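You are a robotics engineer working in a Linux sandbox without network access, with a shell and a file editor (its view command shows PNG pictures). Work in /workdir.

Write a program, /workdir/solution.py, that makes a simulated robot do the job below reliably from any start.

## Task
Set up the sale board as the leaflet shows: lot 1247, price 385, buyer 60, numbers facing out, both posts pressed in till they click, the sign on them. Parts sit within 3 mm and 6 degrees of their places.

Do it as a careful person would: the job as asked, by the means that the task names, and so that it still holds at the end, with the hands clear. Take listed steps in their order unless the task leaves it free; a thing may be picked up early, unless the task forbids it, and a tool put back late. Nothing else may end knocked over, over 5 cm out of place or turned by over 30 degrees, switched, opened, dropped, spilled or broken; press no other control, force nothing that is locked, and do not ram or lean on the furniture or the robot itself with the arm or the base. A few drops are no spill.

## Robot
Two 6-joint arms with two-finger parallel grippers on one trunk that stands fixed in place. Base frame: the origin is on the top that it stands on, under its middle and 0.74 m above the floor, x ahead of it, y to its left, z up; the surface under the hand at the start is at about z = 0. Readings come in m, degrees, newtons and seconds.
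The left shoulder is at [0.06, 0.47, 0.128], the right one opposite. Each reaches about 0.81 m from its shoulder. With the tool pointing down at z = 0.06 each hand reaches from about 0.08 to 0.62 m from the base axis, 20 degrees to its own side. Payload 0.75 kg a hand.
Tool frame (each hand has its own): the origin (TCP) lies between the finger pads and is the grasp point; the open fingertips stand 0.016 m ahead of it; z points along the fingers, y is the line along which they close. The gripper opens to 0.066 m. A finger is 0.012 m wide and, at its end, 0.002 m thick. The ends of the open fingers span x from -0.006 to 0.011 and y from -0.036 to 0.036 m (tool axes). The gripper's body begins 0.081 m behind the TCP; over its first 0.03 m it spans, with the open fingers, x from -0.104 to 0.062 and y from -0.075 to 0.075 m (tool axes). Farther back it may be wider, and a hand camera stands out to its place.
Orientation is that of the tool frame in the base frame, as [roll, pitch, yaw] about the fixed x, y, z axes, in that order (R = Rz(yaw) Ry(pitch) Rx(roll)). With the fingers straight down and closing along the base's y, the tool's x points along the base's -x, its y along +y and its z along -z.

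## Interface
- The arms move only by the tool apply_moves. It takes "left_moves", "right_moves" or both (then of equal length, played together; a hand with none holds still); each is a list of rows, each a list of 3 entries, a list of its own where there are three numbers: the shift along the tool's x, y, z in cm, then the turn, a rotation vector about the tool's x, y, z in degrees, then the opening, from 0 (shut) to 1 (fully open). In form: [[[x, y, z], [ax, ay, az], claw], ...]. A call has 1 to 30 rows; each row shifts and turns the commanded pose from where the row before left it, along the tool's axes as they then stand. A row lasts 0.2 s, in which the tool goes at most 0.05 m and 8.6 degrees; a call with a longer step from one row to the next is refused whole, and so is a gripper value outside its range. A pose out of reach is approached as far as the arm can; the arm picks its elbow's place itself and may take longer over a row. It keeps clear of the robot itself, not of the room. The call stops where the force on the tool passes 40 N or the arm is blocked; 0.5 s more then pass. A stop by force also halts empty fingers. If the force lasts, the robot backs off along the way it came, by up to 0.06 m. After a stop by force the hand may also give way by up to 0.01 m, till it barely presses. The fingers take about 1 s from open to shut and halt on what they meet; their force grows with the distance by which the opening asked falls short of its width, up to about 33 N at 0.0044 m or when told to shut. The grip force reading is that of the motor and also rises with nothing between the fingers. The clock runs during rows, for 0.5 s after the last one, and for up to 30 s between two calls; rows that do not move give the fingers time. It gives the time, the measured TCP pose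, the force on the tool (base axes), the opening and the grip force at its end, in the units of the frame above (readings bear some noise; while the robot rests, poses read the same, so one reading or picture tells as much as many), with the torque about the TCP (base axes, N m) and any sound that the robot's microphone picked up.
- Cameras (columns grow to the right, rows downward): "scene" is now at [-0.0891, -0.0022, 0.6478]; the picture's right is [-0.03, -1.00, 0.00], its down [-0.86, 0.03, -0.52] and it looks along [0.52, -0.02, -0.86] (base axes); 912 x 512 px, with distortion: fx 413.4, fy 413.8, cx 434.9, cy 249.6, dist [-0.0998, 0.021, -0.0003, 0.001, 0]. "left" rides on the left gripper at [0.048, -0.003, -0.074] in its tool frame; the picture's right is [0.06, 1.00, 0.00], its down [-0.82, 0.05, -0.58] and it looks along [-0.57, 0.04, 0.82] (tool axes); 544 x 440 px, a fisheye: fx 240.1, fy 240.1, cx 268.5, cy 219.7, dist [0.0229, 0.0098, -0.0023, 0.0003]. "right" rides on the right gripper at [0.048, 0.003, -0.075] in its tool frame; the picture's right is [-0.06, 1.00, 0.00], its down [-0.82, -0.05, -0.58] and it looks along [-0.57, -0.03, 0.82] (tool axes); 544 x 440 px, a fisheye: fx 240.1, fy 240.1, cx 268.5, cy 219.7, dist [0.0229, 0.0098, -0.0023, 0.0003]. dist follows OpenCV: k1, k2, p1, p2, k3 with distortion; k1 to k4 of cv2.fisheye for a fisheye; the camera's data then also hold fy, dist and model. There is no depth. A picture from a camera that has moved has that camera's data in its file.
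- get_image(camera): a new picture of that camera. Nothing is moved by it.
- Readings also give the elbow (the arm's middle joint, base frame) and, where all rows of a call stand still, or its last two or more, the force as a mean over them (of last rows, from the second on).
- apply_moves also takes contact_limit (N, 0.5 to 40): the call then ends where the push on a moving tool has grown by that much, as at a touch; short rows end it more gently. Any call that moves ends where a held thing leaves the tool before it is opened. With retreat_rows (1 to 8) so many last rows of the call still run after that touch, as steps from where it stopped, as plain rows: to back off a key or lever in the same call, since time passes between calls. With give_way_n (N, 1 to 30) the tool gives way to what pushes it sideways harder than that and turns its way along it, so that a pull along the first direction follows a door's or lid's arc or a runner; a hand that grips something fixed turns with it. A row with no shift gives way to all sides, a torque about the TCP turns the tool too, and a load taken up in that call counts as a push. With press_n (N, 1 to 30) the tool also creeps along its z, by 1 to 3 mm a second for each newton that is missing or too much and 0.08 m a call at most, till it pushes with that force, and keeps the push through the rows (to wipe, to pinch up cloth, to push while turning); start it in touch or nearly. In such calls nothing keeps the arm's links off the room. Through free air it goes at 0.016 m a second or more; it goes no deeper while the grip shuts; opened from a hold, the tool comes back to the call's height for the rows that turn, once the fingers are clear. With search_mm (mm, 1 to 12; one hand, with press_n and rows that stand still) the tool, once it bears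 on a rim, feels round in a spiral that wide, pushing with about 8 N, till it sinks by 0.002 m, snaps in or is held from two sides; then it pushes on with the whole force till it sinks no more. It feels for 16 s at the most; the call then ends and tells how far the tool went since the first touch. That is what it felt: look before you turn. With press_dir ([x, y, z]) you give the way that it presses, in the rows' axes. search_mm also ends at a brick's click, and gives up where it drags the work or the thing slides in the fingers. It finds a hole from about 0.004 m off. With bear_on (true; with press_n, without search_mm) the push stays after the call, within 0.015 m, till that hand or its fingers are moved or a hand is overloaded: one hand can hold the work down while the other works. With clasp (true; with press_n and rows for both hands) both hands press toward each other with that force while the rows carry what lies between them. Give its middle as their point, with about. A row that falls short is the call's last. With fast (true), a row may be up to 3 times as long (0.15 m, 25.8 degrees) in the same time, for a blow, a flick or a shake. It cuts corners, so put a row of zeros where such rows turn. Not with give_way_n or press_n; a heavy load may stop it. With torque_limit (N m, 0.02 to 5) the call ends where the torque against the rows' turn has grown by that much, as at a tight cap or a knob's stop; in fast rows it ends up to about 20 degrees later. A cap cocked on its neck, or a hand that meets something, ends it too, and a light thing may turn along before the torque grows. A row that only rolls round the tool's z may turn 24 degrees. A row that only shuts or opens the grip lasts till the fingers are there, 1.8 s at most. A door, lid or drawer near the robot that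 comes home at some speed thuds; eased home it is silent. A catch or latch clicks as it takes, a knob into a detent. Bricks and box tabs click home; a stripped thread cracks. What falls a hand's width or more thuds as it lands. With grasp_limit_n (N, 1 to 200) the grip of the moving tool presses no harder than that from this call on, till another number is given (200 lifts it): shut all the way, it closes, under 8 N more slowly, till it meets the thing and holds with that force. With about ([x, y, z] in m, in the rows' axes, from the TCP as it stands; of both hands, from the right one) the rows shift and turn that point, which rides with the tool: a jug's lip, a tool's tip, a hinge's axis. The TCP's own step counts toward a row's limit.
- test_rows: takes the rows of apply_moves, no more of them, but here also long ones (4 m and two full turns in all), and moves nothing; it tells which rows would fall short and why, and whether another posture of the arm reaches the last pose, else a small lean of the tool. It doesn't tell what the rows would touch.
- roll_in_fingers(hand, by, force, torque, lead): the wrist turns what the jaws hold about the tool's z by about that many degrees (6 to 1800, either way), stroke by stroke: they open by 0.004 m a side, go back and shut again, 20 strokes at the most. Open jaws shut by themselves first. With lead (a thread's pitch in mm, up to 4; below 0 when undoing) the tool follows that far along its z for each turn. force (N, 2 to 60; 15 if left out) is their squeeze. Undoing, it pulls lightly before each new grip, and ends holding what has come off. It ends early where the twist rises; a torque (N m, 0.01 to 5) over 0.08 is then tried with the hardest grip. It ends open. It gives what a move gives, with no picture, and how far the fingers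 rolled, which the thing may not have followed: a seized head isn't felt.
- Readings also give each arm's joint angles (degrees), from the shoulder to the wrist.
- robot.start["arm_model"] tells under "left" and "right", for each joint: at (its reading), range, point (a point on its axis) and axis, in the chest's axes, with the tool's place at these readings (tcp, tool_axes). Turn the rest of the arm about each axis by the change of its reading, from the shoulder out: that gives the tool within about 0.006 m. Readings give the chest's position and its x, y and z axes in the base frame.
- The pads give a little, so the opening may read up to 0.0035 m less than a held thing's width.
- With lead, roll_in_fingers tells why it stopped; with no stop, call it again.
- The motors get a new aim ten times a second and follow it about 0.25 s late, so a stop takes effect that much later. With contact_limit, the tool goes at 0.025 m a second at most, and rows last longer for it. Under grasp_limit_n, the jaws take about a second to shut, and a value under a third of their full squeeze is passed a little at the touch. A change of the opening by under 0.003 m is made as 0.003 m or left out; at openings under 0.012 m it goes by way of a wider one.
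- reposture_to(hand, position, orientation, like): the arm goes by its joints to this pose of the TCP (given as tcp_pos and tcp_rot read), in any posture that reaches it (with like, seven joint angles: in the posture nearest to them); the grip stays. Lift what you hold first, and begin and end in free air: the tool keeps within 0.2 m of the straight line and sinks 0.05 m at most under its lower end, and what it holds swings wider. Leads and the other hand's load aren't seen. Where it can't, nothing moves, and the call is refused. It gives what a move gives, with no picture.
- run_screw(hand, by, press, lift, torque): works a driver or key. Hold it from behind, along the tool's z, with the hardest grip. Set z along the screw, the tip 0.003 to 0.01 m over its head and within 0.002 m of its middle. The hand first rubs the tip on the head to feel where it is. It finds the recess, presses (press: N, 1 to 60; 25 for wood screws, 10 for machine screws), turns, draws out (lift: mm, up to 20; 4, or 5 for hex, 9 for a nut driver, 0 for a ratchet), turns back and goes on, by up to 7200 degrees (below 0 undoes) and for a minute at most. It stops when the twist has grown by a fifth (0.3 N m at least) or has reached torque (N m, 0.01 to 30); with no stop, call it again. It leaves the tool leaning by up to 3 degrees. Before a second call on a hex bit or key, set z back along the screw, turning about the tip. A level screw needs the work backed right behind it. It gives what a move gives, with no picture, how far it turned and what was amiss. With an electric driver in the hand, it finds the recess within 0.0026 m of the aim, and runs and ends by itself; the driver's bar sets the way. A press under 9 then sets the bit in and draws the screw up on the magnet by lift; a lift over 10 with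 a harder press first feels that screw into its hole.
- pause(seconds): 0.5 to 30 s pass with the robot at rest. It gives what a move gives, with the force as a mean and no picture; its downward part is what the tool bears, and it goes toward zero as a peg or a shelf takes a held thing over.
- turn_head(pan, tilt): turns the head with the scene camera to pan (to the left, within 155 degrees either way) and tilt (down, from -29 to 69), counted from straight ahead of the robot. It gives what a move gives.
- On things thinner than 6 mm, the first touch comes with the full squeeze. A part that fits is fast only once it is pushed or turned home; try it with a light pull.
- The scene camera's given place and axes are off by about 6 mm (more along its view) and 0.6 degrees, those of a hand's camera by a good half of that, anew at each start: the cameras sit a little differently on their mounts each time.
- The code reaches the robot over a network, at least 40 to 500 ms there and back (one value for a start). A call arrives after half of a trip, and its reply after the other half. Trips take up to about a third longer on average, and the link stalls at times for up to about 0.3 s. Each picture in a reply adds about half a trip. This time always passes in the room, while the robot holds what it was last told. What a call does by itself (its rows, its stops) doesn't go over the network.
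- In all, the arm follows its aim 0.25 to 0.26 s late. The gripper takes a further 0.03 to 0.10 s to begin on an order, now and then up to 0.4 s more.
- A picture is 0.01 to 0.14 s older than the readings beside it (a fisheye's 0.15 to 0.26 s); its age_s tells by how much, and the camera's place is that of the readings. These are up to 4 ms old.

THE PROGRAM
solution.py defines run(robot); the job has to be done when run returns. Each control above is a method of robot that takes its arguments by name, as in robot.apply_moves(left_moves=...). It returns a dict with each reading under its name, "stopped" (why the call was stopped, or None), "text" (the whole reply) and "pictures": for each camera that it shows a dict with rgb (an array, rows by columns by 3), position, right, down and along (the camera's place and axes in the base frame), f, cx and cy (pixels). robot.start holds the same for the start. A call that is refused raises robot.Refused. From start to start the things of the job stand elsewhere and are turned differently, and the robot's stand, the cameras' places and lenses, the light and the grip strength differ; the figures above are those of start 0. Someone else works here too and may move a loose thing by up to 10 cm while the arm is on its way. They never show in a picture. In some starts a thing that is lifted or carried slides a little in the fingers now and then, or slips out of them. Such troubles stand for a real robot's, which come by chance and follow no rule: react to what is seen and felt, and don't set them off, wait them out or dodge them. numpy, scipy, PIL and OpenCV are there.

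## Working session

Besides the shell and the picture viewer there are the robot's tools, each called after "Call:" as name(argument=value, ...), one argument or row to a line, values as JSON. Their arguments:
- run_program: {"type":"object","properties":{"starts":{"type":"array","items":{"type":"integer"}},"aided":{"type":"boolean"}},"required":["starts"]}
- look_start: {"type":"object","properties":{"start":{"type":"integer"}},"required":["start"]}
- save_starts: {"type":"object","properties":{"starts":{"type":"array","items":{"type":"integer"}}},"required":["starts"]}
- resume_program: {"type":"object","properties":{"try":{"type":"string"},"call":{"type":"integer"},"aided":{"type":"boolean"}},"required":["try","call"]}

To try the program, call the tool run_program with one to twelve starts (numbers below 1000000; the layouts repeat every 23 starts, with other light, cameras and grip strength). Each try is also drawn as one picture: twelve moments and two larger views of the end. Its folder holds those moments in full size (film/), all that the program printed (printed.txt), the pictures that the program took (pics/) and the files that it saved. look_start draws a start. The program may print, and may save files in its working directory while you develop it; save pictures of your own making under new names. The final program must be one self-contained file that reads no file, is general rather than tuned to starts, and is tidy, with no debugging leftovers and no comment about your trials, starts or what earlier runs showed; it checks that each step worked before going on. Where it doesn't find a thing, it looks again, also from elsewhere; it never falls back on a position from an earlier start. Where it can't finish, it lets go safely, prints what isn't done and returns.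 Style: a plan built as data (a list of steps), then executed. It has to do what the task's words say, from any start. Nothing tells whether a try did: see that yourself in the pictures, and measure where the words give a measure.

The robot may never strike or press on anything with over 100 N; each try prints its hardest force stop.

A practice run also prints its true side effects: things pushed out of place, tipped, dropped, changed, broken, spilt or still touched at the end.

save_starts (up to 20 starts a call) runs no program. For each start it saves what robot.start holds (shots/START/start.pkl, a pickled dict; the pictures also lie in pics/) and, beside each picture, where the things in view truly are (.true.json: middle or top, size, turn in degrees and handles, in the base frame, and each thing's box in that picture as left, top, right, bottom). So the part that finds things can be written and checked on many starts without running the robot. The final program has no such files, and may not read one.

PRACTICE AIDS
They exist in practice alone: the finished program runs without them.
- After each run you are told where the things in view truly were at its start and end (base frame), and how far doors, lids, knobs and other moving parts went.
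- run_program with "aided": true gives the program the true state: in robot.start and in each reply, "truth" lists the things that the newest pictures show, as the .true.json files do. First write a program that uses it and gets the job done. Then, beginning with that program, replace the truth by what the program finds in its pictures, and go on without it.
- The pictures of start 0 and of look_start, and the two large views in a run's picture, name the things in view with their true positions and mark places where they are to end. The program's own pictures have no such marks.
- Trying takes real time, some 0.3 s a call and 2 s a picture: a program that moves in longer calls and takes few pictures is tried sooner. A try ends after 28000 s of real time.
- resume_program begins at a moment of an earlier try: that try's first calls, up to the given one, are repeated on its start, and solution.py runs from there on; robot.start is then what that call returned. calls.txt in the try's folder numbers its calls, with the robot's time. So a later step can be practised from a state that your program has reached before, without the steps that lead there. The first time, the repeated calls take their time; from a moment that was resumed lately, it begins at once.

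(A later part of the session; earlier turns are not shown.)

```bash
cd /workdir && cat src/60_paths.py src/65_planner.py
```

```text
# ---------------------------------------------------------------- paths

DOWN = turn(1, np.pi)
PARKED = {hand: inverse(hand, pose(SHOULDER[hand] + (.19, 0, .18)) @ DOWN) for hand in HANDS}
ARM_POINTS = [(1, np.array([.2 * UP, .3 * UP, ELBOW])), (2, np.outer(np.linspace(.05, .3, 6), UP))]
ARM_RADIUS, TRAVEL_ROOM = 52 * MM, 20 * MM
EFFORT = np.array([.45, .45, .35, .2, .25, .12])


class Room:
    """All that one arm has to keep clear of, but for the given things; what the hand holds goes with it."""

    def __init__(self, belief, hand, without=(), extra=()):
        held = [thing for thing in belief.things if thing.parent == hand]
        (_, right, _), (far, left, _) = belief.mat.min(0) / MM, belief.mat.max(0) / MM
        walls = Shape([(box(-500, 1000, -1000, 1000, -100, 0), 'mat'), (box(far, far + 200, -900, 900, 0, 900), 'mat'),
                       (box(-400, far, right - 200, right, 0, 900), 'mat'),
                       (box(200, far, left + 80, left + 300, 0, 280), 'mat')])
        self.hand = hand
        self.solids = Solids(belief.bodies([hand, *held, *without]) + [(walls, np.eye(4)), *extra])
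        self.load = np.vstack([np.zeros((0, 3))] + [apply(thing.relative, thing.shape.outline) for thing in held])

    def clearance(self, q, opening, loaded=True):
        """The least room that the arm has at each of the joint angles q."""
        frames, load = links(self.hand, np.atleast_2d(q)), self.load[:len(self.load) * loaded]
        points = np.vstack([GRIPPER, load])
        points = points + np.multiply.outer(opening / 2, np.outer(np.pad(GRIPPER_SIDE, (0, len(load))), (0, 1, 0)))
        arm = np.concatenate([apply(frames[k], along) for k, along in ARM_POINTS], 1)
        room = self.solids.distance(apply(frames[-1], points), .04) - np.pad(GRIPPER_ROOM, (0, len(load)))
        return np.minimum(room.min(1), self.solids.distance(arm, .08).min(1) - ARM_RADIUS)

    def route(self, start, goal, opening):
        """The shortest of the roomiest ways over raised and drawn-in postures, as joint angles, or None."""
        ends = np.array([start, goal])
        at_ends, known = self.clearance(ends, opening), {}
        postures = [[end] + self.ways_out(end) for end in ends]

        def shortfall(a, b):
            key = a.tobytes() + b.tobytes()
            if key not in known:
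                q = np.linspace(a, b, 3 + int(norm((b - a) * EFFORT) / .012))
                gone = np.maximum(norm((q[:, None] - ends) * EFFORT) - .03, 0)
                needed = np.minimum((at_ends + .15 * gone).min(1), TRAVEL_ROOM)
                known[key] = ((needed - self.clearance(q, opening)) / np.maximum(needed, 5 * MM)).max()
            return known[key]

        ways = [[start, a, b, goal] for a in postures[0] for b in postures[1]]
        ways += [[start, a, c, d, b, goal] for a in postures[0][1:4] for b in postures[1][1:4]
                 for c in postures[0][-3:] for d in postures[1][-3:]]
        ways = [[q for q, after in zip(way, way[1:] + [None]) if q is not after] for way in ways]
        ways.sort(key=lambda way: norm(np.diff(way, axis=0) * EFFORT).sum() + .02 * len(way))
        for allowed, way in itertools.product((.15, .35, .6), ways):
            if all(shortfall(a, b) < allowed for a, b in zip(way, way[1:])):
                return self.paced(way, opening)
        return None

    def paced(self, way, opening):
        """A way cut into steps that are the shorter, the less room there is."""
        steps = [way[0]]
        for corner in way[1:]:
            while steps[-1] is not corner:
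                left = norm((corner - steps[-1]) * EFFORT)
                ahead = steps[-1] + np.outer([0, min(.03 / (left + 1e-9), 1)], corner - steps[-1])
                room = self.clearance(ahead, opening).min()
                stride = np.interp(room, (.008, .018, .027), (.012, .025, .055))
                steps.append(corner if left < stride else steps[-1] + (corner - steps[-1]) * stride / left)
        return steps[1:]

    def ways_out(self, q):
        T = forward(self.hand, q)
        moved = [shift(z=.03) @ T, T @ shift(z=-.04), shift(z=.07) @ T, shift(z=.12) @ T, shift(z=.19) @ T]
        ways = [inverse(self.hand, T) for T in moved] + [q - np.array([0, lean, 0, 0, 0, 0]) * DEG for lean in (14, 30)]
        ways += [np.r_[q[0], np.array(posture) * DEG, q[5]] for posture in ((-12, 85, 0, 100), (-38, 112, 0, 100))]
        return list(np.clip(ways, np.minimum(JOINT_LOW[self.hand], q), np.maximum(JOINT_HIGH[self.hand], q)))


def stations(belief, hands, spots, normals, close, lowest=.12):
    """Hands and joint angles, the best first, from which a camera sees spots that face along the normals.
    A spot counts by its normal's length, in full when it is seen as large as from straight ahead at `close`."""
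    ranked = []
    for hand in hands:
        near = spots[RANDOM.integers(len(spots), size=12000)] * (1, 1, 0)
        places = near + RANDOM.uniform((-1, -1, 0), (1, 1, 1), near.shape) * (close, close, .33 - lowest) + lowest * UP
        leans = twist(RANDOM.normal(size=(len(near), 6)) * (0, 0, 0, .4, .4, 0))
        q = inverse(hand, pose(places) @ leans @ turn(2, RANDOM.uniform(-np.pi, np.pi, len(near))) @ DOWN)
        q = q[(leeway(hand, q) > 5 * DEG) & (abs(q[:, 3]) < 60 * DEG)]
        eyes = forward(hand, q) @ belief.mounts[hand]
        seen, toward = unit(apply(inv(eyes), spots)), eyes[:, None, :3, 3] - spots
        merits = np.clip((unit(toward) * normals).sum(-1) * close / norm(toward), 0, norm(normals))
        merits *= (seen[..., 1] < -.17) & (seen[..., 2] > .68)
        merits /= 1 + .3 * norm((q - belief.joints(hand)) * EFFORT)[:, None]
        room, order = Room(belief, hand), np.argsort(-merits.sum(1))[:150]
        for k in order[room.clearance(q[order], FULL_OPENING) > 24 * MM][:40] if len(q) else ():
            unhidden = room.solids.cast(eyes[k, :3, 3], -unit(toward[k]))[0] > norm(toward[k]) - 3 * MM
            ranked.append((merits[k] @ unhidden, hand, q[k]))
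    return [(hand, q) for merit, hand, q in sorted(ranked, key=lambda entry: -entry[0]) if merit > 0]
# ---------------------------------------------------------------- planning

BACK, LIFT = shift(z=-.047), shift(z=.038)
TAKING_ROOM, LEAVING_ROOM = 12 * MM, 9 * MM

# A grip is the tool's pose in a thing's frame, first with open jaws and then shut, for they turn a skew thing square.
Grip = namedtuple('Grip', 'open shut span width cost')
Leg = namedtuple('Leg', 'hand grip site goal cost')
Drag = namedtuple('Drag', 'hand grip path blockers')


def grips_on(shape, anchors, jaws, tilts):
    """The grips that leave the palm clear, of all anchors (pose, cost), jaws and tilts about their closing line.
    Jaws are: their yaw when open and when shut (degrees), the thing's width for each (mm), and a cost."""
    solid, grips = Solids([(shape, np.eye(4))]), []
    for (anchor, extra), (yaw, square, span, width, cost), half, tilt in itertools.product(anchors, jaws, (0, 180), tilts):
        tools = anchor @ turn(2, (np.array([yaw, square]) + half) * DEG) @ turn(1, tilt * DEG) @ DOWN @ pose(-PAD)
        if solid.distance(apply(tools[1], GRIPPER[GRIPPER_SIDE == 0])).min() > 8 * MM:
            grips.append(Grip(*tools, span * MM, width * MM, cost + extra))
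    return grips


def round_jaws(width):
    return [(yaw, yaw, width, width, 0) for yaw in range(0, 180, 15)]


FLAT_JAWS = [(0, 0, 18, 18, 0)]
BLOCK_JAWS = FLAT_JAWS + [(90, 90, 40, 40, 1), (66, 66, 44, 42, 3), (114, 114, 44, 42, 3)] + [
    (side * yaw, 0, span, 18, cost) for yaw, span, cost in ((15, 26, 2), (30, 33, 4)) for side in (-1, 1)]
BLOCK_GRIPS = grips_on(BLOCKS['white'], [(T @ shift(z=.035), 0) for T in TURNOVERS[::2]], BLOCK_JAWS,
                       range(-70, 71, 10))
GRIPS = dict(sign=grips_on(SIGN, [(shift(x * MM, 0, .026), (x / 40) ** 2) for x in range(-60, 61, 20)], FLAT_JAWS,
                           range(-50, 51, 10)),
             post=grips_on(POST, [(shift(z=.043), 0)], round_jaws(14), range(-50, 1, 10))
             + grips_on(POST, [(shift(z=.043), 0)], round_jaws(14)[::6], [*range(-130, -59, 10), *range(60, 131, 10)]),
             pin=grips_on(POST, [(shift(z=.0845), 0)], round_jaws(8), range(-50, 51, 10)),
             board=grips_on(BOARD, [(shift(-.095, y * MM, (height + 19) * MM), 0) for _, _, _, height, y, _ in STEPS],
                            [(0, 0, 12, 12, 0)], range(-50, 51, 10)),
             **dict.fromkeys(DIGITS, BLOCK_GRIPS))


def stances(tools):
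    """The tool at a grip, backed away from it and lifted from it."""
    return np.array([tools, tools @ BACK, LIFT @ tools])


def awkwardness(hand, tools, allowance=0.):
    """The cost of gripping at tool poses, by their lean and by the joints' leeway; infinite out of reach."""
    lean = np.arccos(np.clip(-tools[..., 2, 2], -1, 1))
    costs = (lean / (30 * DEG)) ** 2 + (tools[..., 2, 1] / .12) ** 2
    worthwhile = (costs < 9) & (norm(tools[..., :3, 3] - HAND_LENGTH * tools[..., :3, 2] - SHOULDER[hand]) < .61)
    spare = np.full(costs.shape, -np.inf)
    spare[worthwhile] = leeway(hand, inverse(hand, stances(tools[worthwhile]))).min(0)
    return np.where(spare > -allowance, costs + np.clip(1 - spare / (5 * DEG), 0, 2) ** 2, np.inf)


def crowding(room, tools, openings):
    """The cost of what stands close to the hand at tool poses; infinite where it would touch."""
    q = inverse(room.hand, stances(tools))
    spare = room.clearance(q.reshape(-1, 6), np.tile(openings, 3), loaded=False).reshape(3, -1).min(0)
    return np.where(spare > .5 * MM, np.clip((8 * MM - spare) / (4 * MM), 0, 9) ** 2, np.inf)


def table_sites(belief, thing, rests, count, keep_clear):
    """Free places on the mat for a thing, most of them where both hands reach."""
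    spots = np.c_[RANDOM.uniform(.08, .56, 12 * count), RANDOM.normal(0, .17, 12 * count), np.zeros(12 * count)]
    sites = pose(spots) @ turn(2, RANDOM.uniform(-np.pi, np.pi, len(spots))) @ RANDOM.choice(rests, len(spots))
    points = apply(sites, thing.shape.outline[::3])
    free = ((points > belief.mat.min(0) + .03) & (points < belief.mat.max(0) - .03))[..., :2].all((1, 2))
    free &= Solids(belief.bodies([thing, *HANDS]) + list(keep_clear)).distance(points).min(1) > .022
    return sites[free][:count]


class Transfer:
    """The ways to take a thing to one of its goal poses, or aside if it has none, with stops at spare sites.

    Its tables run over site, hand and grip. Site 0 is where the thing is; the last grip is the one it is held by.
    """

    def __init__(self, belief, thing, goals, spares):
        self.held = thing.parent in HANDS and (HANDS.index(thing.parent), len(GRIPS[thing.kind]))
        width = belief.openings[thing.parent] if self.held else 0
        self.grips = GRIPS[thing.kind] + [Grip(inv(thing.relative), inv(thing.relative), width, width, 0)]
        opened, shut, self.spans, _, extras = (np.array(column) for column in zip(*self.grips))
        self.sites, self.goals = np.array([belief.where(thing), *goals, *spares]), len(goals)
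        self.tools, self.rooms = self.sites[:, None] @ opened, [Room(belief, hand, [thing]) for hand in HANDS]
        self.costs = np.stack([awkwardness(hand, self.tools, bool(self.held) * DEG) + extras for hand in HANDS], 1)
        self.costs += norm(self.sites[:, :2, 3] - self.sites[0, :2, 3])[:, None, None]
        self.costs += thing.mishaps * RANDOM.random(self.costs.shape[1:]) + thing.mishaps * RANDOM.random((2, 1))
        self.unchecked = np.isfinite(self.costs)
        self.becomes = np.array([abs(opened[:-1] - T).sum((1, 2)).argmin() for T in shut[:-1]] + [len(shut) - 1])
        self.barred = np.tile(np.where(self.becomes == np.arange(len(shut)), 0, np.inf), (len(self.sites), 1, 1))
        self.barred[0] = np.inf
        self.ends = np.arange(len(self.sites)) <= (len(goals) or np.inf)
        self.relay_cost = 3.5 if thing.kind in DIGITS else 7

    def cheapest(self):
        """The cost and the links (site, hand, grip) of the best way, as far as the tables know."""
        onward = np.where(self.ends, 0, np.inf)
        for _ in range(3):
            puts = self.costs + self.barred + onward[:, None, None]
            takes = self.costs + puts.min(0)[:, self.becomes]
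            takes[..., -1] = np.inf
            onward = np.where(self.ends, 0, takes.min((1, 2)) + self.relay_cost)
        hand, grip = self.held or divmod(takes[0].argmin(), len(self.grips))
        cost, links = puts[:, hand, grip].min() if self.held else takes[0, hand, grip], [(0, hand, grip)]
        while np.isfinite(cost):
            site = puts[:, hand, self.becomes[grip]].argmin()
            links.append((site, hand, self.becomes[grip]))
            if self.ends[site]:
                break
            hand, grip = divmod(takes[site].argmin(), len(self.grips))
            links.append((site, hand, grip))
        return cost, links

    def first_leg(self):
        """Checks the best way for room, with the next best grips at its sites, till one stands."""
        for _ in range(200):
            cost, links = self.cheapest()
            doubtful = [link for link in links[bool(self.held):] if self.unchecked[link]]
            if not np.isfinite(cost):
                break
            if not doubtful:
                (_, hand, grip), site = links[0], links[1][0]
                note('plan', round(cost, 1), [(int(s), HANDS[h][0], int(g), round(float(self.costs[s, h, g]), 1)) for s, h, g in links])  #dev
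                return Leg(HANDS[hand], self.grips[grip], self.sites[site], site - 1 if site <= self.goals else None, cost)
            for site, hand, grip in doubtful:
                waiting = np.flatnonzero(self.unchecked[site, hand])
                batch = np.union1d([grip], waiting[np.argsort(self.costs[site, hand, waiting])[:8]])
                batch = batch[self.unchecked[site, hand, batch]]
                if len(batch):
                    openings = self.spans[batch] + (LEAVING_ROOM if site else TAKING_ROOM)
                    self.costs[site, hand, batch] += crowding(self.rooms[hand], self.tools[site, batch], openings)
                    self.unchecked[site, hand, batch] = False
        return None


def plan_leg(belief, thing, goals, rests, keep_clear=()):
    """The first leg of a transfer; more and more spare sites are tried while the best way is awkward."""
    best = None
    for count, good_enough in ((0, 5), (200, 14), (900, 0)):
        spares = table_sites(belief, thing, rests, count, keep_clear) if count else []
        transfer = Transfer(belief, thing, goals, spares)
        leg = transfer.first_leg()
        if leg and (best is None or leg.cost < best.cost):
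            best = leg
        if best and best.cost < good_enough or goals and np.isinf(transfer.costs[1:1 + len(goals)]).all():
            break
    return best


def plan_press(belief, post):
    """The best grip on the pin of a post that stands in its hole, or None."""
    tools, legs = belief.where(post) @ np.array([grip.open for grip in GRIPS['pin']]), []
    for hand in HANDS:
        costs = awkwardness(hand, tools)
        best = np.argsort(costs)[:min(np.isfinite(costs).sum(), 40)]
        if len(best):
            costs[best] += crowding(Room(belief, hand, [post]), tools[best], np.full(len(best), 8 * MM + TAKING_ROOM))
            legs += [Leg(hand, GRIPS['pin'][k], None, None, costs[k]) for k in best if np.isfinite(costs[k])]
    return min(legs, key=lambda leg: leg.cost + post.mishaps * RANDOM.random(), default=None)


def remoteness(boards, spots):
    """How far spots on the board lie outside the hands' easy reach, for each of the board's poses."""
    spots = apply(boards, spots)
    reach = np.min([norm((spots - SHOULDER[hand])[..., :2]) for hand in HANDS], 0)
    return ((np.maximum(reach - .53, 0) ** 2 + np.maximum(.19 - spots[..., 0], 0) ** 2) / .03 ** 2).sum(-1)


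def plan_drag(belief, board, spots, movable):
    """The best pull on one of the board's labels to bring spots on it within reach, or None if none helps.
    The board trails the hand as on a pivot. Its blockers are the movable things that must go first."""
    start, centre, gyration = belief.where(board), np.array([0, .026, 0]), .15
    loose = [thing for thing in belief.things if thing is not board and thing.parent is None]
    outlines = [apply(belief.where(thing), thing.shape.outline) for thing in loose] + [np.vstack(BODY.corners)]
    tolls = np.array([4 if thing in movable else np.inf for thing in loose] + [np.inf])
    opened, room, choices = np.array([grip.open for grip in GRIPS['board']]), {}, []
    pivots = apply(opened, PAD)[:, 0] * (1, 1, 0)
    for hand in HANDS:
        room[hand] = awkwardness(hand, start @ opened)
        reached = np.isfinite(room[hand])
        if reached.any():
            room[hand][reached] += crowding(Room(belief, hand), start @ opened[reached], np.full(reached.sum(), .026))

    def gaps(T):
        return np.array([norm(np.maximum(abs(apply(inv(T), points)) - BOARD.high, 0)[:, :2]).min() for points in outlines])

    for pivot, heading in itertools.product(np.unique(pivots.round(4), axis=0), np.arange(0, 360, 10) * DEG):
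        path, step, blocked = [start], np.array([np.cos(heading), np.sin(heading), 0]) * .01, np.zeros(len(tolls), bool)
        while len(path) < 25 and np.isfinite(tolls[blocked].sum()):
            lever = path[-1][:3, :3] @ (pivot - centre)
            swing = np.cross(lever, step)[2] / (gyration ** 2 + lever @ lever)
            path.append(pose(step) @ path[-1] @ pose(pivot) @ turn(2, swing) @ pose(-pivot))
            blocked = blocked | (gaps(path[-1]) < np.minimum(.012 + .0008 * len(path), gaps(start) - MM))
            choices.append((remoteness(path[-1], spots) + tolls[blocked].sum() + .15 * len(path), list(path), pivot, blocked))
    drags = []
    for cost, path, pivot, blocked in sorted(choices, key=lambda choice: choice[0])[:200]:
        for hand in HANDS:
            efforts = room[hand] + awkwardness(hand, np.array(path)[::-3, None] @ opened).max(0)
            efforts[norm(pivots - pivot) > MM] = np.inf
            if cost + efforts.min() / 2 < np.inf and remoteness(path[-1], spots) < remoteness(start, spots) - 2:
                blockers = [thing for thing, there in zip(loose, blocked) if there]
                drags.append((cost + efforts.min() / 2, Drag(hand, GRIPS['board'][efforts.argmin()], path, blockers)))
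    return min(drags, key=lambda entry: entry[0])[1] if drags else None
```

```bash
cd /workdir && cat src/70_arms.py
```

```text
# ---------------------------------------------------------------- moving

STIFFNESS = np.array([60, 255, 225, 90, 150, 10])
FAST, BRISK, SLOW = .045, .015, .006


class Arms:
    """Moves the hands through true poses, making up for the joints' errors and for their friction."""

    def __init__(self, robot, belief):
        self.robot, self.belief, self.reply = robot, belief, robot.start
        self.orders = {hand: None for hand in HANDS}
        self.claws = {hand: 1. for hand in HANDS}
        self.trims = {hand: np.zeros((2, 6)) for hand in HANDS}
        self.rising = {hand: np.zeros(6, bool) for hand in HANDS}
        self.unsure, self.sounds = set(HANDS), ''

    def take_in(self, reply):
        self.reply, self.sounds = reply, self.sounds + str(reply.get('heard', ''))
        self.belief.read(reply)
        held = self.belief.held
        if held and self.belief.openings[held.parent] < 5 * MM:
            self.belief.lose(held)
            raise Trouble(f'the {held.name} has slipped from the fingers')

    def lag(self, hand, q, rising):
        """By how much each joint comes to rest beyond its order, after it has risen or fallen."""
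        weight = weight_moments(hand, q)[1]
        usual = np.where(rising, [-.12, .04 * weight, 0, -.22, -.22, -.22], [.12, .24 * weight, .7, .22, .22, .22])
        return usual * DEG + self.trims[hand][rising.astype(int), np.arange(6)]

    def settle(self, hand):
        """In free air: makes the order known again after a call that changed it."""
        if hand in self.unsure:
            q = self.belief.angles[hand]
            T = forward(hand, q - self.lag(hand, q, np.ones(6, bool)) / 2 - self.lag(hand, q, np.zeros(6, bool)) / 2)
            self.orders[hand] = T
            with contextlib.suppress(self.robot.Refused):
                reply = self.robot.reposture_to(
                    hand=hand, position=T[:3, 3].tolist(), like=self.reply[hand + '_joint angles'],
                    orientation=Rotation.from_matrix(T[:3, :3]).as_euler('xyz', True).tolist())
                self.unsure.discard(hand)
                self.take_in(reply)

    def rows(self, hand, orders):
        rows, T = [], self.orders[hand]
        for target in orders:
            step = untwist(inv(T) @ target)
            step = np.r_[np.round(step[:3] * 100, 2), np.round(step[3:] / DEG, 1)] + 0.
            T = T @ twist(step * np.repeat([.01, DEG], 3))
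            rows.append(([step[:3].tolist(), step[3:].tolist(), self.claws[hand]], T))
        return rows

    def send(self, hand, orders, **options):
        """Plays the orders; gives the last reply. A stop or a pose out of reach ends them early."""
        rows = self.rows(hand, orders)
        for first in range(0, len(rows), 30):
            moves, reached = zip(*rows[first:first + 30])
            reply = self.robot.apply_moves(**{hand + '_moves': list(moves)}, **options)
            cut_short = reply['stopped'] or 'press_n' in options or any('out of reach' in key for key in reply)
            self.orders[hand] = tool_reading(reply, hand) if cut_short else reached[-1]
            if cut_short:
                self.unsure.add(hand)
            self.take_in(reply)
            if cut_short:
                break
        return self.reply

    def orders_for(self, hand, way, stride, push=np.zeros(3)):
        """The orders that lead through true joint angles. Where a joint turns back, its play is taken up first;
        where it goes on by a little, it keeps the lag that it has."""
        here, order, rising = self.belief.angles[hand], inverse(hand, self.orders[hand]), self.rising[hand].copy()
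        play = np.sort([self.lag(hand, here, np.full(6, up)) for up in (False, True)], 0) + [[-.5 * DEG], [.5 * DEG]]
        orders, lag = [], np.clip(here - order, *play)
        surplus = lag - self.lag(hand, here, rising)
        for q in way:
            there = q - self.belief.joint_error(hand, q - self.belief.joint_error(hand, q))
            moving = abs(there - here) > .04 * DEG
            surplus *= np.where(moving & ((there > here) != rising), 0, np.exp(-abs(there - here) / (2 * DEG)))
            rising = np.where(moving, there > here, rising)
            taken_up = np.where(moving, self.lag(hand, here, rising) + surplus, lag)
            stops = [here - lag - .8 * (taken_up - lag)] if abs(taken_up - lag).max() > .5 * DEG else []
            lag = np.where(moving, self.lag(hand, there, rising) + surplus, lag)
            strain = jacobian(hand, q)[:3].T @ push / STIFFNESS
            for stop, longest in zip(stops + [there - lag + strain], [FAST] * len(stops) + [stride]):
                probe = forward(hand, np.linspace(order, stop, 9))
                steps = untwist(inv(probe[:-1]) @ probe[1:]) * 8
                count = np.ceil(max(norm(steps[:, :3]).max() / longest, norm(steps[:, 3:]).max() / (8 * DEG), 1))
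                orders += list(forward(hand, np.linspace(order, stop, int(count) + 1)[1:]))
                order = stop
            here = there
        return orders, rising

    def follow(self, hand, way, stride, free=True, push=np.zeros(3), **options):
        """Goes through true joint angles and rests. In free air it learns how the joints lag."""
        orders, rising = self.orders_for(hand, way, stride, push)
        before = self.belief.angles[hand]
        reply = self.send(hand, orders + orders[-1:], **options)
        q, self.rising[hand] = self.belief.angles[hand], rising
        if free and reply['stopped']:
            raise Trouble(f'the {hand} hand was stopped: {reply["stopped"]}')
        if free and hand not in self.unsure and stride < FAST:
            miss = q - inverse(hand, self.orders[hand]) - self.lag(hand, q, rising)
            moved = np.where(rising, q - before, before - q) > .3 * DEG
            self.trims[hand][rising.astype(int), np.arange(6)] += .25 * moved * np.clip(miss, -DEG, DEG)
        return reply

    def line(self, hand, T, stride=SLOW, **options):
        """Takes the tool straight to a true pose."""
        start = self.belief.where(hand)
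        step = untwist(inv(start) @ T)
        shares = np.linspace(0, 1, 2 + int(norm(step[:3]) / max(stride, .012)))[1:]
        return self.follow(hand, inverse(hand, start @ twist(np.outer(shares, step))), stride, **options)

    def miss(self, hand, T):
        """How far the fingertips, or what they hold, are from where a tool pose has them; height counts less."""
        held = self.belief.held
        points = apply(held.relative, np.vstack(held.shape.corners)) if held else FINGER_PIECES[0]
        return norm(apply(T - self.belief.where(hand), points) * (1, 1, .3)).max()

    def reach(self, hand, T, tolerance):
        """Like line, with a few nudges after it if the tool rests too far off."""
        for _ in range(4):
            self.line(hand, T, BRISK)
            if self.miss(hand, T) < tolerance:
                break

    def open_to(self, hand, opening):
        self.claws[hand] = round(min(opening / FULL_OPENING, 1.), 3)
        return self.send(hand, [self.orders[hand]])

    def feel_in(self, hand):
        """With a held thing bearing on a rim: feels round for the hole."""
        down = -self.belief.where(hand)[2, :3]
        self.send(hand, 2 * [self.orders[hand]], press_n=7, search_mm=4, press_dir=down.round(3).tolist())

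    def travel(self, hand, q, opening=None, short=0.):
        """Takes a free way to true joint angles, or till that far short of them.
        An empty hand opens or shuts to `opening` on the way."""
        self.settle(hand)
        widest = max(self.belief.openings[hand], opening or 0)
        way = Room(self.belief, hand).route(self.belief.joints(hand), q, widest)
        if way is None:
            raise Trouble(f'there is no free way for the {hand} hand')
        if opening is not None:
            self.claws[hand] = round(min(opening / FULL_OPENING, 1.), 3)
        tools = forward(hand, np.array(way))
        gaps = norm(tools[:, :3, 3] - tools[-1, :3, 3])
        if (gaps >= short).any():
            self.follow(hand, way[:1 + np.flatnonzero(gaps >= short)[-1]], FAST)

    def park(self, hand):
        if norm((self.belief.joints(hand) - PARKED[hand]) * EFFORT) > .02:
            self.travel(hand, PARKED[hand])

    def draw_in(self, hand):
        """Parks a hand before anything is known of the table: first up and in, then round."""
        self.settle(hand)
        q = self.belief.joints(hand)
        upright = np.array([0, -5, 80, 0, 105, 0]) * DEG
        self.follow(hand, [np.r_[q[0], upright[1:]], upright, PARKED[hand]], FAST)
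```

```bash
cd /workdir && cat src/80_job.py; cat dev/hook.py dev/n.sh dev/ed.py
```

```text
# ---------------------------------------------------------------- the job

# A step: a thing of some kind goes by that depth into its seat on the board, turned any of those ways.
Step = namedtuple('Step', 'name kind digit seat turns depth')
ROWS = (('lot', 'white', '1247'), ('price', 'yellow', '385'), ('buyer', 'blue', '60'))
PLAN = ([Step(f'the {digit} of the {title}', paint, digit, seat, [0], POCKET_DEPTH * MM)
         for title, paint, number in ROWS for digit, seat in zip(number, SEATS['board'][paint])]
        + [Step(f'the {side} post', 'post', None, seat, range(0, 360, 15), POST_DEPTH * MM)
           for side, seat in zip(('left', 'right'), SEATS['board']['post'])]
        + [Step('the sign', 'sign', None, SEATS['board']['sign'][0], [0, 180], (POST_LENGTH - POST_SHOULDER) * MM)])
ENTRY_ROOM = dict(post=.8 * MM, sign=1.5 * MM, **dict.fromkeys(DIGITS, 1.1 * MM))
SURE = 6
MOST_EFFORT = 24


class Job:
    def __init__(self, robot):
        self.robot, self.belief = robot, Belief(robot.start)
        self.arms, self.placed, self.clicked = Arms(robot, self.belief), {}, set()
        self.view, self.at_hand, self.surveyed = None, None, False

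    # ---- looking

    def look(self, camera):
        belief = self.belief
        self.view = View(camera, self.robot.get_image(camera=camera)['pictures'][camera], belief.balances, belief.mat)
        if belief.mat is None:
            belief.learn_mat(self.view)
        before_look(self, camera)  #dev
        seen = belief.observe(self.view)
        audit(self, camera, seen)  #dev
        return seen

    def step_back(self):
        """Takes the hands out of the way and looks at the whole table."""
        for hand in HANDS:
            self.arms.park(hand)
        self.look('scene')

    def survey(self):
        """Looks at the table with every camera, which also shows the errors of both arms."""
        belief = self.belief
        if belief.mat is None:
            for hand in HANDS:
                self.arms.draw_in(hand)
            self.look('scene')
        for hand in HANDS:
            spots = [belief.where(thing)[:3, 3] + thing.shape.high * UP for thing in belief.things]
            self.look_from_near(np.array(spots), UP, .25, .2, [hand])
        self.hunt(belief.stock)
        self.surveyed = True

    def look_from_near(self, spots, normals, close, lowest=.12, hands=HANDS):
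        options = stations(self.belief, hands, spots, normals, close, lowest)
        if not options:
            raise Trouble('there is no place to look from')
        hand, q = options[0]
        self.arms.park(HANDS[1 - HANDS.index(hand)])
        self.arms.travel(hand, q)
        return self.look(hand)

    def hunt(self, things):
        """Looks over the mat with the hands' cameras, first where the head can't see, till the things are found."""
        belief = self.belief
        spots = RANDOM.uniform(belief.mat.min(0) + .02 * UP, belief.mat.max(0) + .02 * UP, (400, 3))
        spots = spots[Solids(belief.bodies()).distance(spots) > .01]
        eye = belief.eye(self.view, belief.x)[:3, 3]
        hidden = Solids(belief.bodies()).cast(eye, unit(spots - eye))[0] < norm(spots - eye)
        spots = np.vstack([spots[::3], spots[hidden]])
        for _ in range(10):
            if all(thing.known for thing in things) or len(spots) < 3:
                break
            self.look_from_near(spots, UP, .3, .22)
            toward = spots - self.view.eye[:3, 3]
            clear = Solids(belief.bodies()).cast(self.view.eye[:3, 3], unit(toward))[0] > norm(toward)
            spots = spots[~(clear & self.view.holds(self.view.project(spots), 40) & (norm(toward) < .45))]

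    def inspect(self, blocks):
        """Looks closely at blocks, most of all at the faces that have been read least well."""
        keys = [(block, k, n) for block in blocks for k, n in np.ndindex(len(TURNOVERS), len(PRINTS))]
        faces = np.array([self.belief.where(block) @ TURNOVERS[k] @ PRINTS[n][0] for block, k, n in keys])
        needs = np.array([RANDOM.uniform(4, 8) / (8 + block.prints.get((k, n), (0, 0))[0]) for block, k, n in keys])
        self.look_from_near(faces[:, :3, 3], faces[:, :3, 2] * needs[:, None], .1)

    def expect(self, hand, places):
        """Looks with a hand's camera and makes sure that things show, each near the place it was planned for."""
        seen = self.look(hand)
        for thing, planned in places.items():
            if thing not in seen and not (thing.snug and thing.parent in seen):
                if thing.found and thing.parent not in HANDS:
                    self.belief.lose(thing)
                raise Trouble(f'the {thing.name} does not show where it should')
            self.check_place(thing, planned)

    def check_place(self, thing, planned):
        corners = np.vstack(thing.shape.corners)
        if not thing.known or planned is not None and norm(apply(self.belief.where(thing) - planned, corners)).max() > .018:
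            raise Trouble(f'the {thing.name} has moved')

    # ---- choosing

    def reading(self, thing):
        """A block's likeliest digit and turnover."""
        for digit in DIGITS.get(thing.kind, ()):
            block, turnover, _, _ = self.belief.identify(thing.kind, digit)
            if block is thing:
                return digit, turnover
        return None, thing.odds().max(1).argmax() if thing.kind in DIGITS else 0

    def turnover(self, thing):
        """The pose, in a thing's frame, of the frame in which it stands upright and faces front."""
        return TURNOVERS[self.reading(thing)[1]]

    def seats(self, step, thing):
        """The poses on the board that a step allows a thing."""
        return list(step.seat @ turn(2, np.array(step.turns) * DEG) @ inv(self.turnover(thing)))

    def sits(self, step, thing):
        """Whether a thing is down in the seat of a step; from then on it is known to be there."""
        belief, seats = self.belief, np.array(self.seats(step, thing))
        errors = apply(inv(belief.where(belief.board)) @ belief.where(thing) - seats, np.vstack(thing.shape.corners))
        errors = (abs(errors) / (5 * MM, 5 * MM, 3 * MM)).max((1, 2))
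        if thing.parent in HANDS or errors.min() > 1:
            return False
        if not thing.snug:
            belief.hand_over(thing, belief.board)
            belief.insist(lambda x: inv(belief.where(belief.board, x) @ seats[errors.argmin()]) @ belief.where(thing, x),
                          spread(.5, .5, .4, 1.2, .018 / thing.shape.high[0], .03 / thing.shape.high[0]))
            thing.snug = True
        return True

    def candidates(self, step):
        """The things that can serve for a step; it looks till it is sure of them."""
        belief = self.belief
        wanted = [belief.board] + [thing for thing in belief.stock if thing.kind == step.kind]
        for attempt in range(7):
            if step.digit and belief.board.known and belief.all(step.kind):
                block, _, odds, rival = belief.identify(step.kind, step.digit)
                if block and odds > SURE:
                    return [block]
                if block and (rival or attempt % 2) or all(thing.known for thing in wanted):
                    self.inspect({block, rival} - {None})
                    continue
            elif all(thing.known for thing in wanted):
                return wanted[1:]
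            self.hunt(wanted)
        raise Trouble(f'{step.name} was not found')

    def done(self, step):
        thing = self.placed.get(step.name)
        if not (thing and thing.known and thing.snug):
            thing = self.placed[step.name] = next((thing for thing in self.candidates(step) if self.sits(step, thing)), None)
        return thing is not None and (thing.kind != 'post' or thing in self.clicked)

    def plan(self, thing, step, keep_clear=()):
        """The next leg for a thing: toward a step's seat or, with no step, aside."""
        upright = inv(self.turnover(thing))
        goals = [self.belief.where(self.belief.board) @ seat for seat in self.seats(step, thing)] if step else []
        standing, _, *lying = resting_poses(thing.shape)
        leg = plan_leg(self.belief, thing, goals, np.array([standing]) @ upright, keep_clear)
        if not leg and (self.belief.where(thing) @ inv(upright))[2, 2] < .9:
            leg = plan_leg(self.belief, thing, goals, np.array([standing] * 3 + lying) @ upright, keep_clear)
        return leg

    # ---- handling

    def home_in(self, hand, target, places, tolerance):
        """Goes to a pose that depends on what is seen, and looks, till the tool is there."""
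        for tries in range(5):
            note('home', tries, (target() - self.belief.where(hand))[:3, 3] / MM, round(self.arms.miss(hand, target()) / MM, 2))  #dev
            if self.arms.miss(hand, target()) < tolerance + max(tries - 1, 0) ** 2 * .2 * MM:
                return
            self.arms.reach(hand, target(), .8 * tolerance)
            self.expect(hand, places)
        raise Trouble(f'the {hand} hand does not get to its place')

    def seize(self, thing, hand, grip):
        """Shuts a hand on a thing."""
        belief, arms = self.belief, self.arms
        places, reading = {thing: belief.where(thing)}, self.reading(thing)
        arms.travel(hand, inverse(hand, places[thing] @ grip.open @ BACK), grip.span + TAKING_ROOM)
        self.expect(hand, places)
        if self.reading(thing) != reading:
            raise Trouble(f'the {thing.name} reads otherwise from near')
        self.home_in(hand, lambda: belief.where(thing) @ grip.open @ BACK, places, 3 * MM)
        try:
            self.home_in(hand, lambda: belief.where(thing) @ grip.open, places, 2.2 * MM)
            arms.open_to(hand, 0)
            note('shut', thing.kind, round(belief.openings[hand] / MM, 1), 'for', grip.width / MM)  #dev
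            if abs(belief.openings[hand] + MM - grip.width) > 3.5 * MM + .4 * abs(grip.span - grip.width):
                raise Trouble(f'the grip on the {thing.name} has the wrong width')
        except Trouble:
            self.let_go(hand, grip.span)
            raise

    def let_go(self, hand, width):
        self.arms.open_to(hand, width + LEAVING_ROOM)
        self.arms.line(hand, self.belief.where(hand) @ BACK, BRISK, free=False)

    def lift(self, hand):
        self.arms.line(hand, LIFT @ self.belief.where(hand), BRISK, free=False)

    def take(self, thing, hand, grip):
        belief = self.belief
        self.seize(thing, hand, grip)
        self.clicked.discard(thing)
        belief.hand_over(thing, hand)
        thing.relative = thing.relative @ grip.open @ inv(grip.shut)
        belief.loosen(thing, spread(.7, 3, .7, 3, 1, 4) * (1 + grip.cost / 2), belief.where(hand) @ pose(PAD))
        belief.insist(lambda x: pose(-PAD) @ inv(belief.where(hand, x)) @ belief.where(thing, x) @ grip.shut @ pose(PAD),
                      spread(20, .3, 20, .4, 20, .6 * (1 + 3 * grip.cost)))
        self.lift(hand)

    def put(self, thing, parent, seat, depth):
        """Sets a held thing into a seat of that depth, or onto the table (parent None)."""
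        belief, arms, hand = self.belief, self.arms, thing.parent
        places = {thing: None, **({parent: belief.where(parent)} if parent else {})}

        def tool(height):
            return shift(z=height) @ belief.where(parent) @ seat @ inv(thing.relative)

        def height():
            return belief.where(thing)[2, 3] - (belief.where(parent) @ seat)[2, 3]

        def lower(newtons):
            arms.line(hand, shift(z=-height()) @ belief.where(hand), free=False, push=-newtons * UP)
            note('lowered to', round(height() / MM, 1), newtons, np.round(arms.reply[hand + '_wrist_force']))  #dev

        for short in (.12, 0)[parent is None:]:
            arms.travel(hand, inverse(hand, tool(LIFT[2, 3])), short=short)
            belief.loosen(thing, spread(1, .1, 2.5, .2, 1.5, .3), belief.where(hand) @ pose(PAD))
            self.expect(hand, {thing: None} if short else places)
            for what, planned in places.items():
                self.check_place(what, planned)
        if not np.isfinite(awkwardness(hand, tool(0)[None], 2 * DEG)):
            raise Trouble(f'the {thing.name} has turned in the fingers')
        self.home_in(hand, lambda: tool(LIFT[2, 3]), places, 5 * MM)
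        arms.sounds = ''
        try:
            self.home_in(hand, lambda: tool(depth + 5 * MM), places, ENTRY_ROOM[thing.kind] if depth else 4 * MM)
            if depth:
                arms.line(hand, tool(depth - 7 * MM), free=False)
                note('entered', round((depth - height()) / MM, 1), np.round(apply(inv(belief.where(parent) @ seat) @ belief.where(thing), np.zeros(3))[0, :2] / MM, 1))  #dev
                if height() > depth - 3.5 * MM:
                    arms.feel_in(hand)
                    note('felt', round((depth - height()) / MM, 1), arms.reply['text'].split('first touch')[-1][:30])  #dev
                    if height() > depth / 2:
                        raise Trouble(f'the {thing.name} does not go in')
            lower(3 if depth else 1.5)
            if depth and height() > 2 * MM:
                lower(9)
                if height() > depth / 2:
                    raise Trouble(f'the {thing.name} sticks')
        except Trouble:
            self.lift(hand)
            raise
        belief.hand_over(thing, parent)
        belief.loosen(thing, spread(1.5, 1.5, 3, 1.5, 1.5, 1.5))
        if parent:
            belief.loosen(parent, on_table(.4, .15))
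        else:
            belief.insist(lambda x: inv(seat) @ belief.where(thing, x), spread(50, 50, .2, .15, .15, 50))
        self.let_go(hand, belief.openings[hand])
        if thing.kind == 'post' and 'snap' in arms.sounds:
            self.clicked.add(thing)
        self.expect(hand, {thing: None})
        note('put', thing.kind, untwist(inv(seat) @ thing.relative) * np.repeat([1000, 1 / DEG], 3))  #dev

    def press(self, post, hand, grip):
        """Takes a post by its pin and bears down on its shoulder, harder and harder till it clicks."""
        belief, arms = self.belief, self.arms
        self.seize(post, hand, grip)
        on_shoulder, arms.sounds = shift(z=-4 * MM) @ belief.where(hand), ''
        for newtons in (12, 20, 26, 32, 38):
            reply = arms.line(hand, on_shoulder, free=False, push=-newtons * UP)
            note('pressed', newtons, (belief.where(hand) - on_shoulder)[:3, 3] / MM, np.round(reply[hand + '_wrist_force']))  #dev
            if 'snap' in arms.sounds or reply['stopped']:
                break
        arms.line(hand, shift(z=MM) @ belief.where(hand), free=False)
        self.let_go(hand, grip.width)
        belief.loosen(post, spread(.3, .3, 1, .5, .5, 1))
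        belief.loosen(belief.board, on_table(.7, .3))
        if 'snap' not in arms.sounds:
            raise Trouble('the post has not clicked')
        self.clicked.add(post)

    def drag(self, hand, grip, path):
        belief, board = self.belief, self.belief.board
        self.seize(board, hand, grip)
        way = np.array(path[1:]) @ inv(path[0]) @ belief.where(hand)
        self.arms.follow(hand, inverse(hand, way), .01, free=False)
        self.arms.line(hand, belief.where(hand), free=False)
        reached = norm(way[:, :3, 3] - belief.where(hand)[:3, 3]).argmin()
        belief.set(board, None, path[1 + reached], on_table(8, 4))
        self.let_go(hand, grip.width + 8 * MM)
        self.look(hand)
        note('dragged', len(path) - 1, reached + 1, untwist(inv(path[1 + reached]) @ belief.where(board)) * np.repeat([1000, 1 / DEG], 3))  #dev

    def move(self, thing, step, leg, keep_clear=()):
        """Carries out one leg. Once the thing is in the hand, the leg is planned anew for the grip as it is."""
        self.at_hand = thing
        if leg and leg.site is None:
            return self.press(thing, leg.hand, leg.grip)
        if leg and thing.parent not in HANDS:
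            self.take(thing, leg.hand, leg.grip)
            leg = self.plan(thing, step, keep_clear)
        if not leg:
            raise Trouble(f'there is no way on for the {thing.name}')
        if leg.goal is None:
            return self.put(thing, None, leg.site, 0)
        return self.put(thing, self.belief.board, self.seats(step, thing)[leg.goal], step.depth)

    # ---- the whole

    def advance(self, step):
        """Does one move toward a step: with its thing, or to bring the board within reach."""
        belief, held = self.belief, self.belief.held
        things = [thing for thing in self.candidates(step) if thing not in self.clicked]
        things = [thing for thing in things if self.sits(step, thing)] or things
        for hand in HANDS:
            self.arms.park(hand)
        legs = {thing: plan_press(belief, thing) if self.sits(step, thing) else self.plan(thing, step)
                for thing in things if held in (None, thing)}
        thing = min(filter(legs.get, legs), key=lambda thing: legs[thing].cost, default=None)
        if held and not thing:
            return self.move(held, None, self.plan(held, None))
        if not thing or legs[thing].cost > 16 and not held:
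            spare = belief.identify('yellow', '9')[0]
            drag = plan_drag(belief, belief.board, np.array([later.seat[:3, 3] for later in PLAN[PLAN.index(step):]]),
                             [other for other in belief.things if other.kind in LIGHT and other is not spare])
            if drag and drag.blockers:
                lane = [(BOARD, T) for T in drag.path[::-2]]
                note('clearing', len(drag.blockers))  #dev
                return self.move(drag.blockers[0], None, self.plan(drag.blockers[0], None, lane), lane)
            if drag:
                return self.drag(drag.hand, drag.grip, drag.path)
        if not thing:
            raise Trouble(f'{step.name} is out of reach')
        return self.move(thing, step, legs[thing])

    def work(self):
        """Looks, and works at the first step that is not done, till none is left or one goes on failing.
        Gives the steps from that one on."""
        efforts, left = Counter(), PLAN
        while left and efforts[left[0].name] < MOST_EFFORT:
            self.at_hand = None
            try:
                if not self.surveyed:
                    self.survey()
                self.step_back()
                left = PLAN
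                while left and self.done(left[0]):
                    left = left[1:]
                if left:
                    note('=====', left[0].name)  #dev
                    efforts[left[0].name] += 1
                    self.advance(left[0])
            except (Trouble, self.robot.Refused) as trouble:
                print(f'At {left[0].name}: {trouble}.')
                note('TROUBLE', trouble)  #dev
                efforts[left[0].name] += 2
                if self.at_hand:
                    self.at_hand.mishaps += 1
        return left

    def withdraw(self):
        """Sets down what is still held, and takes the hands away."""
        belief = self.belief
        for _ in range(3):
            with contextlib.suppress(Trouble, self.robot.Refused):
                if belief.held:
                    self.move(belief.held, None, self.plan(belief.held, None))
        with contextlib.suppress(Trouble, self.robot.Refused):
            if held := belief.held:
                hand, lowest = held.parent, apply(belief.where(held), held.shape.outline)[:, 2].min()
                self.arms.line(hand, shift(z=-lowest) @ belief.where(hand), free=False, contact_limit=15)
                belief.hand_over(held, None)
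                self.let_go(hand, belief.openings[hand])
        for hand in HANDS:
            with contextlib.suppress(Trouble, self.robot.Refused):
                self.arms.park(hand)


def run(robot):
    job = Job(robot)
    left = job.work()
    job.withdraw()
    print('Not done: ' + ', '.join(step.name for step in left) + '.' if left else 'The sale board is set up.')


# ================= development hook (not in the final program) =================
import pickle as _pickle, time as _time, traceback as _traceback
_LOG = []
_STATE = {}


class _Logged:
    def __init__(self, robot):
        self._robot, self.start, self.Refused = robot, self._strip(robot.start), robot.Refused
        self._note('start', {}, robot.start)

    def _strip(self, reply):
        return {k: v for k, v in reply.items() if k != 'truth'}

    def _note(self, name, kw, reply):
        r = dict(reply) if isinstance(reply, dict) else reply
        if isinstance(r, dict) and r.get('pictures'):
            r['pictures'] = {c: {k: (None if k == 'rgb' else v) for k, v in p.items()} for c, p in r['pictures'].items()}
        _LOG.append((name, kw, r))
        _STATE['n'] = len(_LOG) - 1
        if isinstance(r, dict):
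            _STATE['t'] = r.get('t', _STATE.get('t'))
            if 'truth' in r: _STATE['truth'] = r['truth']

    def __getattr__(self, name):
        def call(**kw):
            try:
                reply = getattr(self._robot, name)(**kw)
            except self.Refused as e:
                self._note(name, kw, 'REFUSED ' + str(e)); note('REFUSED', name, e)
                raise
            self._note(name, kw, reply)
            odd = {k: v for k, v in reply.items() if (k in ('stopped', 'heard') or 'reach' in k) and v}
            if odd: note(name, odd)
            if len(_LOG) % 100 == 0: _pickle.dump(_LOG, open('log.pkl', 'wb'))
            return self._strip(reply)
        return call


def note(*a):
    with open('notes.txt', 'a') as f: print('[%s t=%s]' % (_STATE.get('n'), _STATE.get('t')), *a, file=f)


_WORDS = dict(zero='0', one='1', two='2', three='3', four='4', five='5', six='6', seven='7', eight='8', nine='9')


def audit(job, camera, seen):
    _STATE['job'] = job
    b = job.belief
    _STATE.setdefault('snaps', []).append((_STATE['n'], camera, b.x.copy(), {h: b.where(h) for h in HANDS}, [(t.kind, t.row, b.where(t), t in seen, t.parent if t.parent in HANDS else t.parent and t.parent.kind) for t in b.things]))


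def dump_belief(b):
    import copy
    d = copy.deepcopy({k: v for k, v in b.__dict__.items() if k not in ('stock', 'board', 'leaflet')})
    d['stock'] = [{k: (v.row if isinstance(v, Thing) else copy.deepcopy(v)) for k, v in t.__dict__.items() if k not in ('shape', 'fit')} for t in b.stock]
    return d


def before_look(job, camera):
    _STATE['job'] = job
    _STATE.setdefault('beliefs', {})[_STATE['n']] = dump_belief(job.belief)


_run = run


def run(robot):
    np.set_printoptions(precision=2, suppress=True, linewidth=200)
    t0 = _time.process_time()
    try:
        _run(_Logged(robot))
    except Exception:
        print(_traceback.format_exc())
    finally:
        print('calls', len(_LOG), 'pictures', sum(1 for e in _LOG if e[0] == 'get_image'), 't', _STATE.get('t'), 'cpu %.0f' % (_time.process_time() - t0))
        _pickle.dump(_LOG, open('log.pkl', 'wb')); _pickle.dump(_STATE.get('snaps'), open('snaps.pkl', 'wb'))
        import gzip
        _pickle.dump(_STATE.get('beliefs'), gzip.open('beliefs.pkl.gz', 'wb', 1))
#!/bin/bash
# n.sh RUN START [grep args]: the notes of a try
f=/workdir/runs/$(printf %03d $1)_start$2/notes.txt; shift 2
sed 's/np.float64(\([^)]*\))/\1/g; s/  */ /g' $f | cut -c1-${W:-230} | grep "${@:-.}"
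def sub(f,a,b):
    f='/workdir/src/'+f if '/' not in f else f
    s=open(f).read(); assert s.count(a)==1,(f,a[:60],s.count(a)); open(f,'w').write(s.replace(a,b))
def between(f,a,z,b):
    """replaces from a up to (not including) z"""
    f='/workdir/src/'+f if '/' not in f else f
    s=open(f).read(); assert s.count(a)==1,(f,a[:60],s.count(a)); i=s.index(a); j=s.index(z,i+1) if z else len(s); open(f,'w').write(s[:i]+b+s[j:])
```

```bash
cd /workdir/dev && for s in 0 1 2 3 6 7 8 10 11; do echo "--- $s: $(tail -1 ../runs/018_start$s/printed.txt)"; W=150 ./n.sh 18 $s -E "TROUBLE|lost|stopped|REFUSED" | head -20; done
```

```text
--- 0: calls 426 pictures 133 t 784.7 cpu 93
[303 t=557.0] TROUBLE the post does not go in
[320 t=599.8] TROUBLE the post does not go in
--- 1: calls 400 pictures 128 t 855.5 cpu 115
[256 t=557.6] TROUBLE the grip on the blue block has the wrong width
[283 t=625.0] TROUBLE the post does not go in
--- 2: calls 595 pictures 198 t 1187.1 cpu 232
[500 t=996.2] apply_moves {'stopped': 'stopped in row 6 (left hand): the held thing left the tool; the commanded pose is now the measured one'}
[500 t=996.2] lost sign 11
[500 t=996.2] TROUBLE the sign has slipped from the fingers
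[519 t=1032.2] TROUBLE the sign is out of reach
--- 3: calls 389 pictures 124 t 813.3 cpu 100
--- 6: calls 525 pictures 168 t 1163.6 cpu 236
[54 t=119.8] apply_moves {'stopped': 'stopped in row 2 (right hand): it sank and bears again, or is held from two sides; the commanded pose is now the
[187 t=355.4] TROUBLE the left hand does not get to its place
[227 t=456.5] lost white 17
[405 t=936.6] apply_moves {'stopped': 'stopped in row 2 (right hand): it sank and bears again, or is held from two sides; the commanded pose is now th
--- 7: calls 425 pictures 134 t 817.5 cpu 106
[55 t=118.1] apply_moves {'stopped': 'stopped in row 2 (right hand): it sank and bears again, or is held from two sides; the commanded pose is now the
[155 t=316.1] apply_moves {'stopped': 'stopped in row 2 (right hand): it sank and bears again, or is held from two sides; the commanded pose is now th
[210 t=416.0] apply_moves {'stopped': 'stopped in row 2 (right hand): it sank and bears again, or is held from two sides; the commanded pose is now th
[358 t=704.1] apply_moves {'stopped': 'stopped in row 2 (right hand): it sank and bears again, or is held from two sides; the commanded pose is now th
[397 t=770.0] lost board 9
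[398 t=772.5] TROUBLE the board does not show where it should
--- 8: calls 553 pictures 170 t 1001.5 cpu 148
[99 t=189.9] apply_moves {'stopped': 'stopped in row 2 (right hand): it sank and bears again, or is held from two sides; the commanded pose is now the
[382 t=710.4] TROUBLE the post does not go in
[405 t=754.5] apply_moves {'stopped': 'stopped in row 2 (left hand): it sank and bears again, or is held from two sides; the commanded pose is now the
[406 t=756.2] TROUBLE the post does not go in
[527 t=963.1] apply_moves {'stopped': 'stopped in row 6 (left hand): the held thing left the tool; the commanded pose is now the measured one'}
[527 t=963.1] lost sign 11
[527 t=963.1] TROUBLE the sign has slipped from the fingers
--- 10: calls 605 pictures 195 t 1279.4 cpu 226
[95 t=238.2] TROUBLE there is no free way for the right hand
[403 t=933.5] apply_moves {'stopped': 'stopped in row 2 (right hand): it sank and bears again, or is held from two sides; the commanded pose is now th
[439 t=996.9] apply_moves {'stopped': 'stopped in row 2 (right hand): it sank and bears again, or is held from two sides; the commanded pose is now th
[511 t=1111.6] apply_moves {'stopped': 'stopped in row 2 (right hand): it sank and bears again, or is held from two sides; the commanded pose is now t
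[561 t=1202.9] apply_moves {'stopped': 'stopped in row 2 (right hand): it sank and bears again, or is held from two sides; the commanded pose is now t
--- 11: calls 381 pictures 125 t 672.4 cpu 103
```

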